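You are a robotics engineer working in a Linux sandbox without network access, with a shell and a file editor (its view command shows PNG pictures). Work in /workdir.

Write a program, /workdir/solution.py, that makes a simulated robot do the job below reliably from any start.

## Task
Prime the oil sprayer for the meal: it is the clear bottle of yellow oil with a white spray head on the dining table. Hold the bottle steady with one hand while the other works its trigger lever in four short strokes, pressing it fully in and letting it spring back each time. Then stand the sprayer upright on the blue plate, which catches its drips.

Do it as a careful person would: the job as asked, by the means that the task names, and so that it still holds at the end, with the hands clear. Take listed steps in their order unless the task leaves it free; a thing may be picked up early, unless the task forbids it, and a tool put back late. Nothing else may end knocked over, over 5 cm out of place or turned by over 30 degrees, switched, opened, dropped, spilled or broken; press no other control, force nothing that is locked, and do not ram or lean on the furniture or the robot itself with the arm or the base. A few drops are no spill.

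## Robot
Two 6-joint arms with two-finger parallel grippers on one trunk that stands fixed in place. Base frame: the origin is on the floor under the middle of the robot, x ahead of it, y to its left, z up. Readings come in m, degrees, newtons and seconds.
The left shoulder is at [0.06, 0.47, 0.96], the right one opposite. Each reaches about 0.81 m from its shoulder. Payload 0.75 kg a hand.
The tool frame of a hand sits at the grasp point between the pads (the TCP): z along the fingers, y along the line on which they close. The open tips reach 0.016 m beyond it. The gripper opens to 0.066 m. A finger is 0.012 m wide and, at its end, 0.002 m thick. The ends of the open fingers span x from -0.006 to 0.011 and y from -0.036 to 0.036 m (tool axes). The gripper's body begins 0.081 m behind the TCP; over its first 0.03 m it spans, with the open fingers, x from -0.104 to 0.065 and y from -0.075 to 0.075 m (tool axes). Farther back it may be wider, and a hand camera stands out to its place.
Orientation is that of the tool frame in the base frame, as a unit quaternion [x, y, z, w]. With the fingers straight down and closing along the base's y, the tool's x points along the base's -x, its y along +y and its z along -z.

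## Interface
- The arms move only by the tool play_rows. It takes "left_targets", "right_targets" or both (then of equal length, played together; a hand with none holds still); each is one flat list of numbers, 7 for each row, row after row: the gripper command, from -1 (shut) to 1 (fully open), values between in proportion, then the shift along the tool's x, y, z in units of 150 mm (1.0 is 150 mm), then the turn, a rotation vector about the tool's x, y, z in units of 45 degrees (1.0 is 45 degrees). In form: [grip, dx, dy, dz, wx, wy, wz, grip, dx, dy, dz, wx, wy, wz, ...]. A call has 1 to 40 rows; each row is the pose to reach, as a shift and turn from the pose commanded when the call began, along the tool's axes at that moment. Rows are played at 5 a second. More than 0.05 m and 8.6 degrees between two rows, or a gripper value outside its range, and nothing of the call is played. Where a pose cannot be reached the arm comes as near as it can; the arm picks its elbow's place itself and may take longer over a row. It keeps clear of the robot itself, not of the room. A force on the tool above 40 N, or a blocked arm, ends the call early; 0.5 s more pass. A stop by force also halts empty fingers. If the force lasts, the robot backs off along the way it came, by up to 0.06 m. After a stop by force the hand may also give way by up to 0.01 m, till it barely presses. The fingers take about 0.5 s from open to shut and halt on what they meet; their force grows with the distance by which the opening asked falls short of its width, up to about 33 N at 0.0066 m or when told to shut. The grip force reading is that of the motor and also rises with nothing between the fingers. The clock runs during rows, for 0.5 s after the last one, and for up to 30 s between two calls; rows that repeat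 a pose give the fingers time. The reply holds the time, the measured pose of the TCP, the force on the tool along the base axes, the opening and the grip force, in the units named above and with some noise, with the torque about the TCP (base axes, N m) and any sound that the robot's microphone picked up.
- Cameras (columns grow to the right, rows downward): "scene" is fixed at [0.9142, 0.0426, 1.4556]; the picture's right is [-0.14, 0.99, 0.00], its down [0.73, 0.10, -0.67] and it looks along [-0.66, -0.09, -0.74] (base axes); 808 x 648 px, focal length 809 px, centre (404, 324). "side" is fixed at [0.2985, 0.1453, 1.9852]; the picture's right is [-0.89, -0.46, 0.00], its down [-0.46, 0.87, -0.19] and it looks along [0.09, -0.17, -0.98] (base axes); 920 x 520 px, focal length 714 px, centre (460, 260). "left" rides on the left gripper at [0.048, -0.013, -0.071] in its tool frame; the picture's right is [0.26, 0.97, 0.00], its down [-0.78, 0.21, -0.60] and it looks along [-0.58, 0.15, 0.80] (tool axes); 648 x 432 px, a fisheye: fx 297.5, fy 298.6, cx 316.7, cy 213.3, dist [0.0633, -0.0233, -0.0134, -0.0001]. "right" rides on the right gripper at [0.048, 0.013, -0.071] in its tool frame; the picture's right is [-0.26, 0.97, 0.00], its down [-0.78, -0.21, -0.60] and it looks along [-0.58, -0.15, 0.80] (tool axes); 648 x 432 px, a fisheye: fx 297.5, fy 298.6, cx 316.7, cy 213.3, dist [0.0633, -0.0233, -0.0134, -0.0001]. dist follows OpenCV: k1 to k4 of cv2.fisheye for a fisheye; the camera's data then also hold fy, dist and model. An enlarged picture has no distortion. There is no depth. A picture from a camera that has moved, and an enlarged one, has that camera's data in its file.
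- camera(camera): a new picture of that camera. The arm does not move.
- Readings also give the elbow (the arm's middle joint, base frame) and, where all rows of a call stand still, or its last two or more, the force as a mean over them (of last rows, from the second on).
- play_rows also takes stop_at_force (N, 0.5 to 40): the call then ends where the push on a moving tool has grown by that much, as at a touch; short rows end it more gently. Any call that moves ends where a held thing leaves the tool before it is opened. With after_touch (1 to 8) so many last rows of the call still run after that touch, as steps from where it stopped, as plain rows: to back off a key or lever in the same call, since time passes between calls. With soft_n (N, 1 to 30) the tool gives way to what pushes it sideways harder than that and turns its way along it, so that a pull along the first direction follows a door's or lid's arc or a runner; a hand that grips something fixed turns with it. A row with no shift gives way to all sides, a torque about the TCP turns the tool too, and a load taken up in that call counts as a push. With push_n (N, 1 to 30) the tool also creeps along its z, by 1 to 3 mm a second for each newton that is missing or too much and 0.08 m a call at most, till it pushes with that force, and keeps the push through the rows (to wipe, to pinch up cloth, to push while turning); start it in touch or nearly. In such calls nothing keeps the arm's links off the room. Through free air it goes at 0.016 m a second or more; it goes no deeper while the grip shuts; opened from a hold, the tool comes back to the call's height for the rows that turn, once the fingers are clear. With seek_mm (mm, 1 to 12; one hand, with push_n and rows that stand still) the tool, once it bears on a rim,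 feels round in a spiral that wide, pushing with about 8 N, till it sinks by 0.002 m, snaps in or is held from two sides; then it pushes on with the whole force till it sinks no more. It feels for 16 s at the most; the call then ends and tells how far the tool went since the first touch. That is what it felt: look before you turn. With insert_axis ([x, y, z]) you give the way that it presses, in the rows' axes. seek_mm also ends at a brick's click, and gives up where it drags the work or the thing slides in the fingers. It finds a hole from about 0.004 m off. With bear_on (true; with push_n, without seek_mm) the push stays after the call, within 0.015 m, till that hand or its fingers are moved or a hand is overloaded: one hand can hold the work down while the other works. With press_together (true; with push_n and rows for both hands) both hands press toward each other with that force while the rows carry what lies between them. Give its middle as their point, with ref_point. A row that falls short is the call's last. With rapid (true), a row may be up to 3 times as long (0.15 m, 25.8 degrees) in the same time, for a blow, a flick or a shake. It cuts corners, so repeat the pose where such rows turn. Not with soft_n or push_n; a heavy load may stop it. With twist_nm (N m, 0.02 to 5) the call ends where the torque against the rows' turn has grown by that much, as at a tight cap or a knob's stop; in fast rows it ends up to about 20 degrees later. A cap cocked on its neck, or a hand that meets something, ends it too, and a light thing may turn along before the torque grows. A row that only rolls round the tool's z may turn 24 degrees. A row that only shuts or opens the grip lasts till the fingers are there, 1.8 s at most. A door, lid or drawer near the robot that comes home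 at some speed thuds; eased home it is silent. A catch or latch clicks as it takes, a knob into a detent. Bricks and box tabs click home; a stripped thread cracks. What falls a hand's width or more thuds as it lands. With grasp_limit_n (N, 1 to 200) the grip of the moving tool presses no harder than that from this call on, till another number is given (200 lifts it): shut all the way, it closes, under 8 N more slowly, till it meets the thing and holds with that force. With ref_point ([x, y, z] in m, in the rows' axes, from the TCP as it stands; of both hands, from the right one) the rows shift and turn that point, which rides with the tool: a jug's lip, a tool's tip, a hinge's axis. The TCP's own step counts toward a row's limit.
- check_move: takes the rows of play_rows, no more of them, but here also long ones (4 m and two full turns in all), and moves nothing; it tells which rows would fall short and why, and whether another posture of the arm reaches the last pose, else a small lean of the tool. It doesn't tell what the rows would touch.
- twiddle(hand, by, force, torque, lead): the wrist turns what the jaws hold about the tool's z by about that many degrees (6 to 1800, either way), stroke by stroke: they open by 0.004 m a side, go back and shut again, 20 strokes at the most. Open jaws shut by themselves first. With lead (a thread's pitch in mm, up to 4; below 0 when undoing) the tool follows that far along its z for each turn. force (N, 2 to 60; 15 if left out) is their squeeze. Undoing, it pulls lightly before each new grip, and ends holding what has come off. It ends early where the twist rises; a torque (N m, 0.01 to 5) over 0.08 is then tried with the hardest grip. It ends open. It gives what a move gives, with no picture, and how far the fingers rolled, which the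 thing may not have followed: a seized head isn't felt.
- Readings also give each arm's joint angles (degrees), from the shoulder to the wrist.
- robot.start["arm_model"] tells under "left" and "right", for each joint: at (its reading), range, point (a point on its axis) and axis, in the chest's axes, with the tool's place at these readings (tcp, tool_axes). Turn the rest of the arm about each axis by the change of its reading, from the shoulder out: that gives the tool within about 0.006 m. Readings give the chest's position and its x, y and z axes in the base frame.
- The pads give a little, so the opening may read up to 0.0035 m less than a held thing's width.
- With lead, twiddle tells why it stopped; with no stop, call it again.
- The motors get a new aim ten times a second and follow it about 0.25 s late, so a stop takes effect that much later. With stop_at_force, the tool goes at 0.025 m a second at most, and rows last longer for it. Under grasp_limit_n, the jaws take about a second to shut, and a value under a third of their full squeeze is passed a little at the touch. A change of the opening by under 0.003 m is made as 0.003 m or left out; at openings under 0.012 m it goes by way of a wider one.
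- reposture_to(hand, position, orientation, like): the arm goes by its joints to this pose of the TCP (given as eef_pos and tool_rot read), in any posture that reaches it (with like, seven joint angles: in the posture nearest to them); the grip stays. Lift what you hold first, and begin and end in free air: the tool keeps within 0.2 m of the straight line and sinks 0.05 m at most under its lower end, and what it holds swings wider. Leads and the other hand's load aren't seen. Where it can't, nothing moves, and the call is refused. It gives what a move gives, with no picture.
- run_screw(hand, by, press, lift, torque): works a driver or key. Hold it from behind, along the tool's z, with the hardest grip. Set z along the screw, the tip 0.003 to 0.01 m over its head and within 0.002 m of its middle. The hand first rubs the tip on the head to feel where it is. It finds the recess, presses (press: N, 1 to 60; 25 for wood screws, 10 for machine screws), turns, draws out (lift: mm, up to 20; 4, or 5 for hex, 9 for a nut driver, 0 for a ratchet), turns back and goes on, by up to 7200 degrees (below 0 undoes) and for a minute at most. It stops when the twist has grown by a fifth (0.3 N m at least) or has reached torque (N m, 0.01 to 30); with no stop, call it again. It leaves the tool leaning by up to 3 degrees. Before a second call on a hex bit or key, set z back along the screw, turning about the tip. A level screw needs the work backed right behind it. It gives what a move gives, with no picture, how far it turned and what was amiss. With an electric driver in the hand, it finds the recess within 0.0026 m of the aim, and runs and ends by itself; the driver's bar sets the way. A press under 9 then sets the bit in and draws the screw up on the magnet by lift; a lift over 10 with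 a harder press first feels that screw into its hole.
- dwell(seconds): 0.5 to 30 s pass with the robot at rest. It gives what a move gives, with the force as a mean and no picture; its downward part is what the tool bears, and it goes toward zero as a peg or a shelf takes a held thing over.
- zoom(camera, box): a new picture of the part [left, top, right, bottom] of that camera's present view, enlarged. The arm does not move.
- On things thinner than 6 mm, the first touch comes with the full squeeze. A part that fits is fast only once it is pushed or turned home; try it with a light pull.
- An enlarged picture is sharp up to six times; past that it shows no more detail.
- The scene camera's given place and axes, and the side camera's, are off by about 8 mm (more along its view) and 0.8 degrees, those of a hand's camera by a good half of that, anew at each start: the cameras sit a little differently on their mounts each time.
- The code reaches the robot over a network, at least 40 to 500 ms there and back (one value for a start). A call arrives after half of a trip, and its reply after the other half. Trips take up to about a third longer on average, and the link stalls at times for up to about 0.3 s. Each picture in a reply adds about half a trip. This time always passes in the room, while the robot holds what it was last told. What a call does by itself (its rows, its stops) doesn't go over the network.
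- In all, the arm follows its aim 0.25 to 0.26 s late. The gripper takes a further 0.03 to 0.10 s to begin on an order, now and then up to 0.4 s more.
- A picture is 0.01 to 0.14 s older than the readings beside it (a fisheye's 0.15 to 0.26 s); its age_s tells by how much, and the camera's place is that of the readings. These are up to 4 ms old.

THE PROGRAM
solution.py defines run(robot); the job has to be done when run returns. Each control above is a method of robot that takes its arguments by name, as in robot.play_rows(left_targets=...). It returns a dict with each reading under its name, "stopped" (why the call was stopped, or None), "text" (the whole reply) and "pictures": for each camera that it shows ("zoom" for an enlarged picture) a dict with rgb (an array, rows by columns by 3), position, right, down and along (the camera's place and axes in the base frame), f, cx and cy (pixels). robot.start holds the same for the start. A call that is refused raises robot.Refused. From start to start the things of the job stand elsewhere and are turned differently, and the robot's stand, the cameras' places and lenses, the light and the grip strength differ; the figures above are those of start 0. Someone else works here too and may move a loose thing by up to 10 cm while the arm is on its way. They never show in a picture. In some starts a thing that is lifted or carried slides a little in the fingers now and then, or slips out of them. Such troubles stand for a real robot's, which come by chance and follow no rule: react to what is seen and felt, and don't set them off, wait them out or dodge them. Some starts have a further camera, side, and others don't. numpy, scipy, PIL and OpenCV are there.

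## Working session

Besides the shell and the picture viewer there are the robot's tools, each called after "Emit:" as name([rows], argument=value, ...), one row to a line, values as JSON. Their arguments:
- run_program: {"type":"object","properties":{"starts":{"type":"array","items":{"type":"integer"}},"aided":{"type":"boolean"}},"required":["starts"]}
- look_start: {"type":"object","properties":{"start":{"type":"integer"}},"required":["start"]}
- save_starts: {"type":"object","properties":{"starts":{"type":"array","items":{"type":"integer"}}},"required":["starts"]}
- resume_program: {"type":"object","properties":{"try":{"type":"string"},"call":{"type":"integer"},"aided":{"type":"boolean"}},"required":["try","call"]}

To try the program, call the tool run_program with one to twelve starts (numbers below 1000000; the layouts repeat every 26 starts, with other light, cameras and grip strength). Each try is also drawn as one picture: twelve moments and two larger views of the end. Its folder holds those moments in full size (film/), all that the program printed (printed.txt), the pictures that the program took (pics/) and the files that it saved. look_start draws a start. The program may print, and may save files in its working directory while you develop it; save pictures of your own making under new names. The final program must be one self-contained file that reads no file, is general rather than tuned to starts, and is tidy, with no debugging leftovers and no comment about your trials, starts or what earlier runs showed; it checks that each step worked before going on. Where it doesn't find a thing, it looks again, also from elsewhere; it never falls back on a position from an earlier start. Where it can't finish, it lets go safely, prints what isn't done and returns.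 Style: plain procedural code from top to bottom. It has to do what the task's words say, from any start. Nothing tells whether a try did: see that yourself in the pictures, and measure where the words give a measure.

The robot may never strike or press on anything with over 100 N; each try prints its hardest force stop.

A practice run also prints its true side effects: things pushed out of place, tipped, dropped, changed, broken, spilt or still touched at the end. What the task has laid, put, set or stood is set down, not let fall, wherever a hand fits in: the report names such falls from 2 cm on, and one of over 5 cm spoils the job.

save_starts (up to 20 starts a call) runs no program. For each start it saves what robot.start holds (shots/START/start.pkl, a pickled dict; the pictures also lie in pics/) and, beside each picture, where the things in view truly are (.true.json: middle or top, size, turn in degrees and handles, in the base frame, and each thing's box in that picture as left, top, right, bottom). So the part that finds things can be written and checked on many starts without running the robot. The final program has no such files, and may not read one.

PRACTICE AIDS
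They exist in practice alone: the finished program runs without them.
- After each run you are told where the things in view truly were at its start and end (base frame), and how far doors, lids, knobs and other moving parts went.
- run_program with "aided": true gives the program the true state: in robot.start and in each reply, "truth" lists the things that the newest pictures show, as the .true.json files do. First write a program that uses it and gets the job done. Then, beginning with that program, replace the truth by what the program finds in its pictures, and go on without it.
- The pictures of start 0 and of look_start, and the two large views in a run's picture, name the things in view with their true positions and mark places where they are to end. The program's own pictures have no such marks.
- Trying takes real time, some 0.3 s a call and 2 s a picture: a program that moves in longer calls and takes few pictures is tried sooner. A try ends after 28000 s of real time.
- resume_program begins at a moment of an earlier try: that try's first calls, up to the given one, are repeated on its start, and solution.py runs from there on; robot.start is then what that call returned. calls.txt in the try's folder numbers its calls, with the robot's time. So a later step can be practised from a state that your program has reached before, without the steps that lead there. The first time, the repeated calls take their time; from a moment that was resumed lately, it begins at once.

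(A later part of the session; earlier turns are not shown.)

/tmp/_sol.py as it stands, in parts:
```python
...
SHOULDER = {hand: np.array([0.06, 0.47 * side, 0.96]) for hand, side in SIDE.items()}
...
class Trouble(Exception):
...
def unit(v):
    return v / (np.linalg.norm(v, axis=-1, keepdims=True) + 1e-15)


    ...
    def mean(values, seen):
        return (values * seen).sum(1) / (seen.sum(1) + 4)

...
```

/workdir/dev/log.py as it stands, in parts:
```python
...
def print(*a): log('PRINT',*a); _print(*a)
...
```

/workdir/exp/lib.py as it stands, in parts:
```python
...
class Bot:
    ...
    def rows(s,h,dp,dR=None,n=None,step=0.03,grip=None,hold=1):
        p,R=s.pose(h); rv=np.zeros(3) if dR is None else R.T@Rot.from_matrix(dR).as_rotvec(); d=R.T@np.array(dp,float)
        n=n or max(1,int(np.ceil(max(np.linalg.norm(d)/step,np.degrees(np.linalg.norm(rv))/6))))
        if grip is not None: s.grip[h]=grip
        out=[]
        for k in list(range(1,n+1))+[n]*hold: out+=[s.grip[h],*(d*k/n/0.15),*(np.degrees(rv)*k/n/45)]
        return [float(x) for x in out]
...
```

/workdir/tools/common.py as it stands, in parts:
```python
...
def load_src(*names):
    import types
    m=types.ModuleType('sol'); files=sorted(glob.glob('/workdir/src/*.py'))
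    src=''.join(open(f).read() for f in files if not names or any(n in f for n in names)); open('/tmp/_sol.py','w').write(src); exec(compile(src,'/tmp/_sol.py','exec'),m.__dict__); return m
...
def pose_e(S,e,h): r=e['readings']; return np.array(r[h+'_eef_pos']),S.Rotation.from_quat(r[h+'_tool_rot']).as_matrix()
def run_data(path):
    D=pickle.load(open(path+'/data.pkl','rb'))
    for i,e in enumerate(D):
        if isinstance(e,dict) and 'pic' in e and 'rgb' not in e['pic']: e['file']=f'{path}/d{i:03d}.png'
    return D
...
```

View /tmp/a.png

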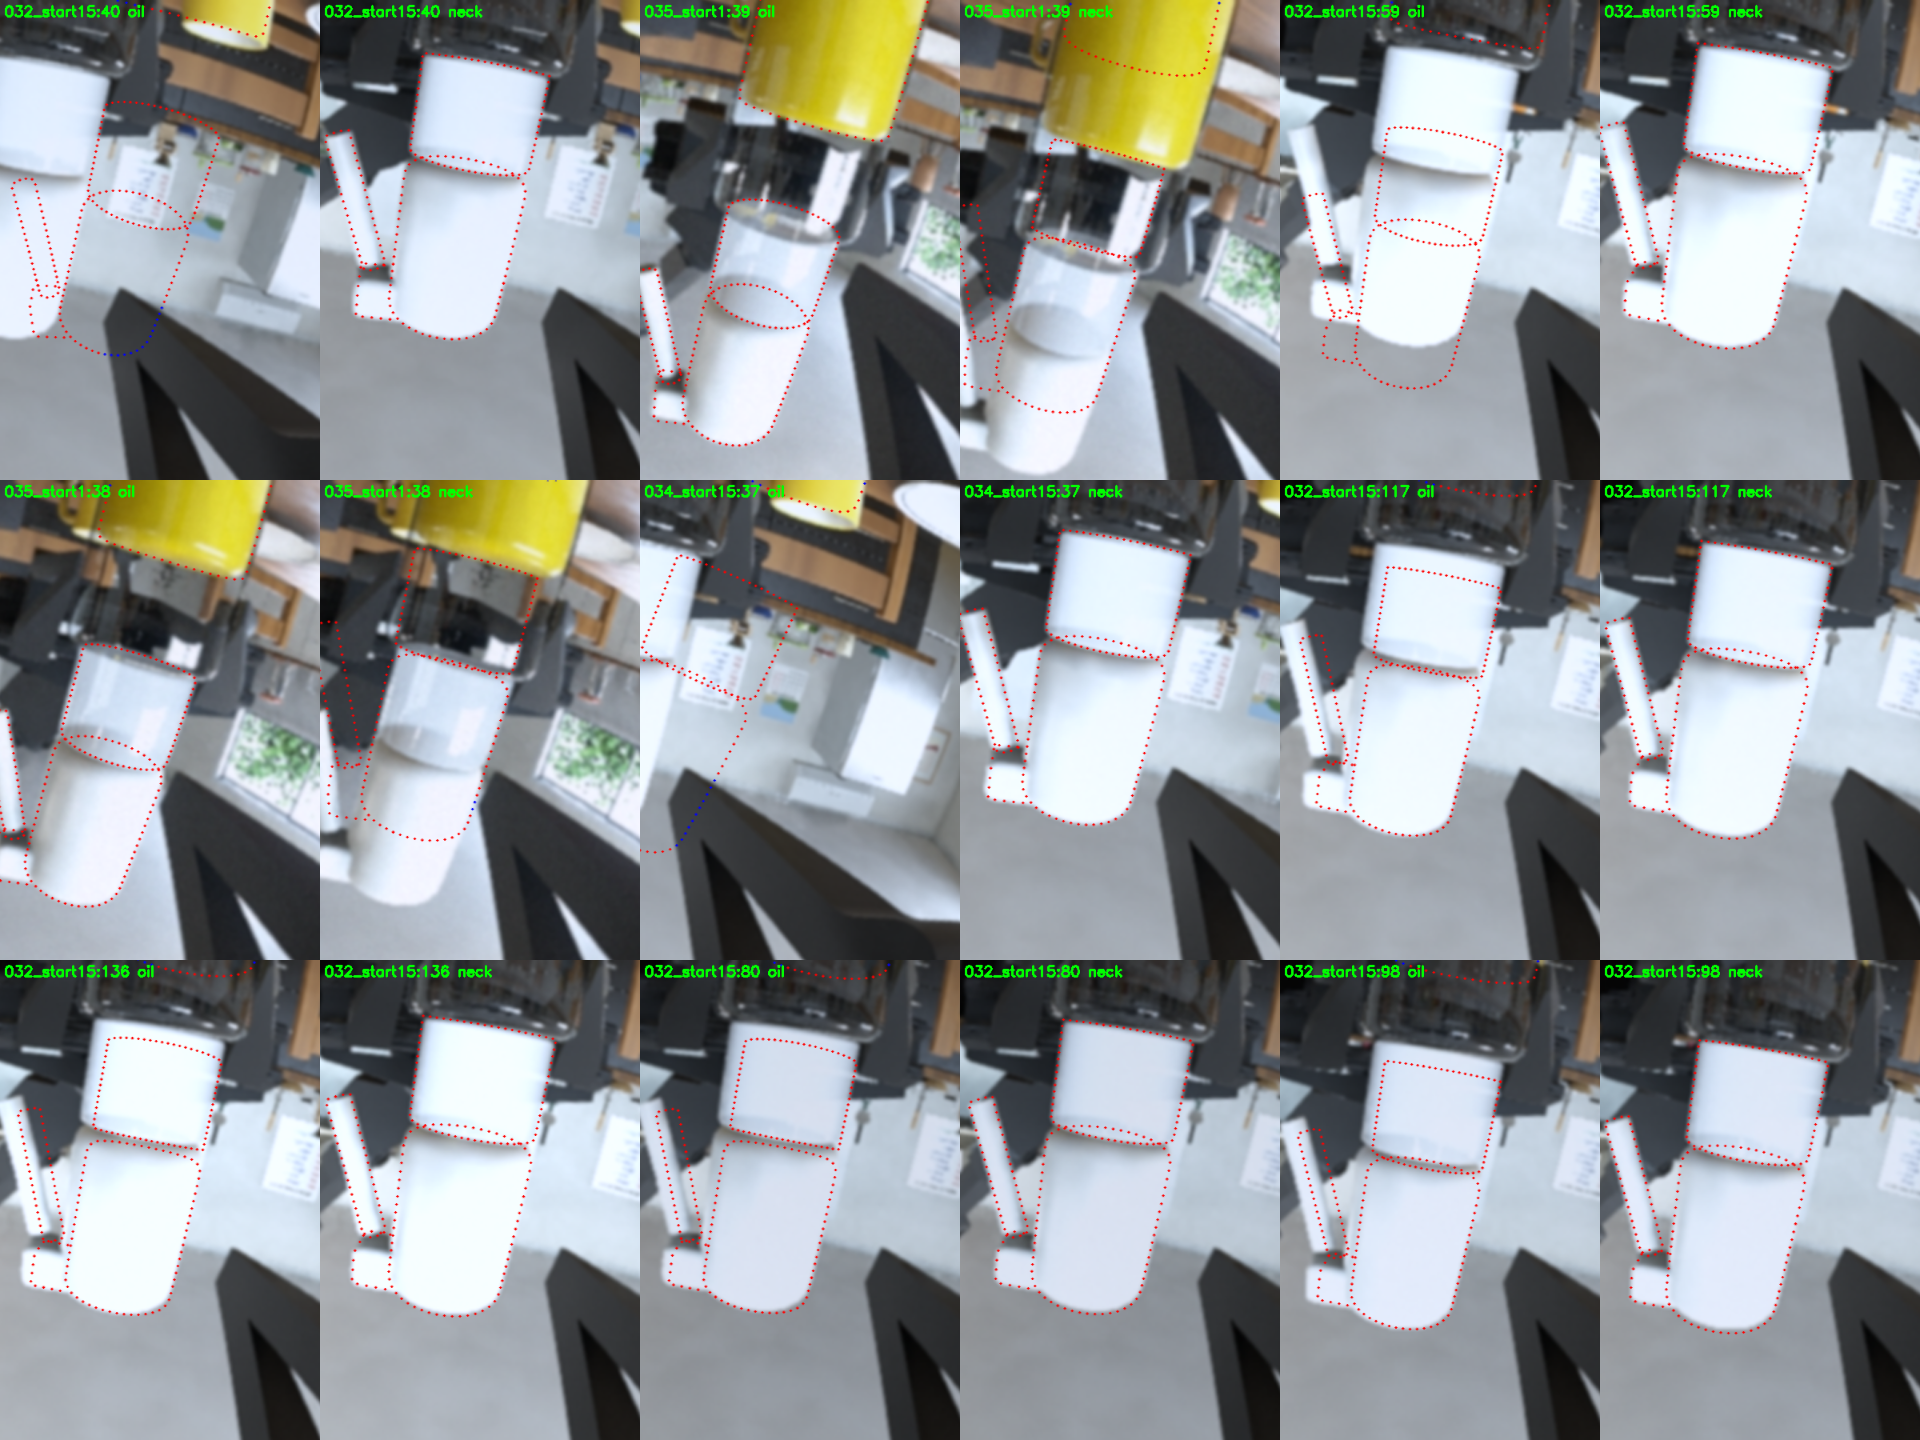

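```bash
cd /workdir; export OMP_NUM_THREADS=1 OPENBLAS_NUM_THREADS=1; cat > tools/t_force.py <<'EOF'
import sys; sys.path.insert(0,'/workdir/tools')
from common import *
S=load_src(); np.set_printoptions(suppress=True,linewidth=250,precision=0)
for r in sys.argv[1:]:
    D=run_data(r); rows={}
    for e in D:
        if not e['tag'].endswith(('stroke','prime')): continue
        for h in S.SIDE:
            tcp,tool=pose_e(S,e,h); w=tcp-.2*tool[:,2]-S.SHOULDER[h]; rad=S.unit(w*[1,1,0]); tan=np.cross(S.UP,rad); F=np.array(e['readings'][h+'_force'])
            rows.setdefault((h,'hold' if h==e['holder'] else 'press',e['tag'].split('/')[-1]),[]).append([np.linalg.norm(w)*1e3,F@rad,F@tan,F[2],tool[:,1]@rad*100])
    print(r)
    for k,v in sorted(rows.items(),key=lambda kv:kv[0][1:]):
        v=np.array(v); print('  ',k[0][0],k[1],k[2][:5],f'stretch {v[:,0].mean():.0f} y.rad {v[:,4].mean():.0f}','rad',v[:,1].astype(int)[:14],'tan',v[:,2].astype(int)[:14] if k[2]=='stroke' else '')
EOF
python3 tools/t_force.py runs/034_start* runs/035_start{0,1,2,3,4,6,8,10,12,13}
```

```text
runs/034_start11
   r hold prime stretch 547 y.rad -88 rad [ 2  0 10 -5  9] tan 
   r hold strok stretch 547 y.rad -89 rad [-21 -10 -26   0 -26 -13 -11] tan [4 5 6 6 7 7 4]
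   l press prime stretch 483 y.rad 70 rad [-2 -4 -7  0 -4] tan 
   l press strok stretch 490 y.rad 81 rad [11 10 16 11 17 18 17] tan [ 7  9 10 10  9  9  9]
runs/034_start15
   r hold prime stretch 486 y.rad -90 rad [  1  -8  -8 -12  -1] tan 
   r hold strok stretch 486 y.rad -89 rad [21 19 17  9 23 19 16 27 17 23] tan [-4 -6 -6 -5 -6 -7 -8 -9 -9 -9]
   l press prime stretch 566 y.rad 86 rad [ 14  -3   4   8 -13] tan 
   l press strok stretch 571 y.rad 73 rad [  1   9 -17  -9 -11 -23 -13 -33 -24  -3] tan [ -6  -6  -9 -10 -12 -13 -13 -11 -10 -11]
runs/034_start17
   r hold prime stretch 496 y.rad -91 rad [ 0 -2 -4 -7 -4] tan 
   r hold strok stretch 496 y.rad -91 rad [14 10  9 14 23 22 18 16 25] tan [ -5  -4  -5  -6  -7 -10  -7  -7  -7]
   l press prime stretch 559 y.rad 87 rad [17 -3  2  8  9] tan 
   l press strok stretch 564 y.rad 74 rad [ -3  -4 -16 -34 -11 -22 -18 -13 -25] tan [ -3  -6  -7  -8  -9 -11  -9  -8  -8]
runs/034_start7
   r hold prime stretch 442 y.rad -84 rad [  0 -11  -3   0  -3] tan 
   r hold strok stretch 442 y.rad -83 rad [ 8  9 22 16 19 21 18 24 24] tan [ -5  -6  -8 -10 -10 -10 -10 -11  -9]
   l press prime stretch 530 y.rad 87 rad [ 2  9  9 -1 13] tan 
   l press strok stretch 536 y.rad 74 rad [-19 -10 -17 -21 -15 -14 -23 -31 -30] tan [ -3  -6  -9 -11 -10 -12 -10  -8 -10]
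runs/035_start0
   r hold prime stretch 435 y.rad -85 rad [  0 -10  -7   1  -4 -10] tan 
   r hold strok stretch 435 y.rad -84 rad [ 9  9 17 19 12  3 26  0 14 18 22 13 23 26] tan [ -5  -5  -9 -10  -9  -5 -12  -3  -7  -7  -9  -7 -10 -12]
   l press prime stretch 536 y.rad 90 rad [ 1 18  2 20 12 19] tan 
   l press strok stretch 546 y.rad 78 rad [-31  -1 -14   7 -11   3 -28  -4  -8 -25 -32 -18 -36 -24] tan [ -3  -6  -8 -10 -12  -2 -10  -2  -2  -6  -9 -10 -11 -13]
runs/035_start1
   r hold prime stretch 374 y.rad -73 rad [1] tan 
   l hold prime stretch 510 y.rad 84 rad [ 1  0 -8 -1 -4 -8 -9] tan 
   r hold strok stretch 374 y.rad -73 rad [5 5] tan [-8 -8]
   l hold strok stretch 509 y.rad 83 rad [19 21 19 27 18 27  3  7 22 15 13 18 23  4] tan [ 6 10 10 13 15 16  5  7 10 12 14 14 16  2]
   l press prime stretch 439 y.rad 93 rad [3] tan 
   r press prime stretch 526 y.rad -93 rad [-3  2  9 -7 10  5 -9] tan 
   l press strok stretch 468 y.rad 79 rad [ -8 -24] tan [ 0 -4]
   r press strok stretch 536 y.rad -82 rad [-10 -20 -32 -32 -21 -15 -11 -10 -26 -27 -16 -27 -21   0] tan [ 4  5  9 12 12 15  2  4  7  9 10 13 12  2]
runs/035_start2
   r hold prime stretch 538 y.rad -85 rad [-1  5 10  0  5] tan 
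   r hold strok stretch 538 y.rad -85 rad [  0   0 -10  -4  -3  -6] tan [4 6 6 4 5 4]
   l press prime stretch 567 y.rad 80 rad [-10   5  -8  -6  11] tan 
   l press strok stretch 571 y.rad 89 rad [20 10 24 13  5  9] tan [3 5 7 5 5 4]
runs/035_start3
   r hold prime stretch 411 y.rad -78 rad [ 0 -2  2 -3  4] tan 
   r hold strok stretch 411 y.rad -77 rad [12 12 10  7  2] tan [-5 -6 -5 -5 -4]
   l press prime stretch 552 y.rad 92 rad [-11   4  17  -6   0] tan 
   l press strok stretch 557 y.rad 83 rad [-11 -24 -17 -25 -10] tan [-3 -4 -2 -2 -3]
runs/035_start4
   r hold prime stretch 418 y.rad -85 rad [  2  -6   4  -2 -10] tan 
   r hold strok stretch 418 y.rad -84 rad [14 15 14 15 15 16 19 23 14] tan [ -3  -6  -4  -6  -7 -10  -9  -8  -6]
   l press prime stretch 523 y.rad 87 rad [ -3  11 -13   9   4] tan 
   l press strok stretch 530 y.rad 74 rad [ -9 -20 -20 -17 -31 -21 -27  -6 -17] tan [ -4  -5  -6  -9  -9 -10  -8 -10  -9]
runs/035_start6
   r hold prime stretch 460 y.rad -80 rad [ 3  1 -8 -1  1] tan 
   r hold strok stretch 460 y.rad -79 rad [16 11 18 15 13  8] tan [-6 -7 -9 -6 -7 -6]
   l press prime stretch 511 y.rad 90 rad [ 0  0 -8 11 -9] tan 
   l press strok stretch 516 y.rad 80 rad [-20 -10 -18 -12 -18 -16] tan [-3 -3 -5 -3 -3 -4]
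runs/035_start8
   r hold prime stretch 459 y.rad -83 rad [ 0 -9 -7  0 -7 -6] tan 
   r hold strok stretch 459 y.rad -82 rad [ 9 13 14 26 24 13 25  2 14 18 10 12 19 18] tan [ -6  -7  -8 -13 -14 -15 -14  -7  -7  -9 -10 -11 -13  -8]
   l press prime stretch 507 y.rad 91 rad [ 3  2  3 -3 12  2] tan 
   l press strok stretch 516 y.rad 79 rad [ -9 -14 -33 -30 -32 -20 -35 -28 -17 -10  -7 -13 -23 -30] tan [ -2  -5 -10 -11 -13 -14 -12  -3  -6  -7  -9  -9 -10 -10]
runs/035_start10
   r hold prime stretch 490 y.rad -83 rad [-1 -4 -6 -5  4] tan 
   r hold strok stretch 490 y.rad -83 rad [16 18  6  6 11 19 25 12 17 12] tan [ -6  -7 -10  -9  -9 -10 -14 -12 -13 -12]
   l press prime stretch 473 y.rad 88 rad [  3  10   7   6 -10] tan 
   l press strok stretch 477 y.rad 76 rad [-14 -16 -18 -16 -16 -21 -14 -19 -30 -27] tan [ -5  -6  -9  -9 -11 -11 -12 -10 -11 -10]
runs/035_start12
   r hold prime stretch 540 y.rad -86 rad [  0 -12   0 -16  -3] tan 
   r hold strok stretch 540 y.rad -86 rad [24  8 20 21 18 29 14 30 24 31] tan [ -5  -5  -5  -6  -9 -10 -12  -9  -9 -10]
   l press prime stretch 448 y.rad 86 rad [ 3  9  2 10  0] tan 
   l press strok stretch 455 y.rad 74 rad [-17 -18 -22 -17 -12 -18 -21 -22 -26 -20] tan [ -5  -8 -10 -11 -12 -13 -15 -10 -10 -11]
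runs/035_start13
   l hold prime stretch 431 y.rad 77 rad [ 1 -7 -9 -7  2] tan 
   l hold strok stretch 431 y.rad 76 rad [11  6 18 14 18 15 18 20 20] tan [ 4  5  8  8  9 11 10 10 10]
   r press prime stretch 481 y.rad -86 rad [4 9 5 9 5] tan 
   r press strok stretch 486 y.rad -73 rad [-23 -15 -15 -16 -17 -14 -27 -23 -26] tan [ 3  7  9  8  9 12  8  8  8]
```

```bash
cd /workdir; ls; wc -l src/*
```

```text
__pycache__
bak
dev
exp
log.txt
pics
runs
shots
solution.py
src
start0
tools
   76 src/00_head.py
  486 src/10_vision.py
  179 src/20_motion.py
  145 src/30_plan.py
  465 src/40_job.py
 1351 total
```

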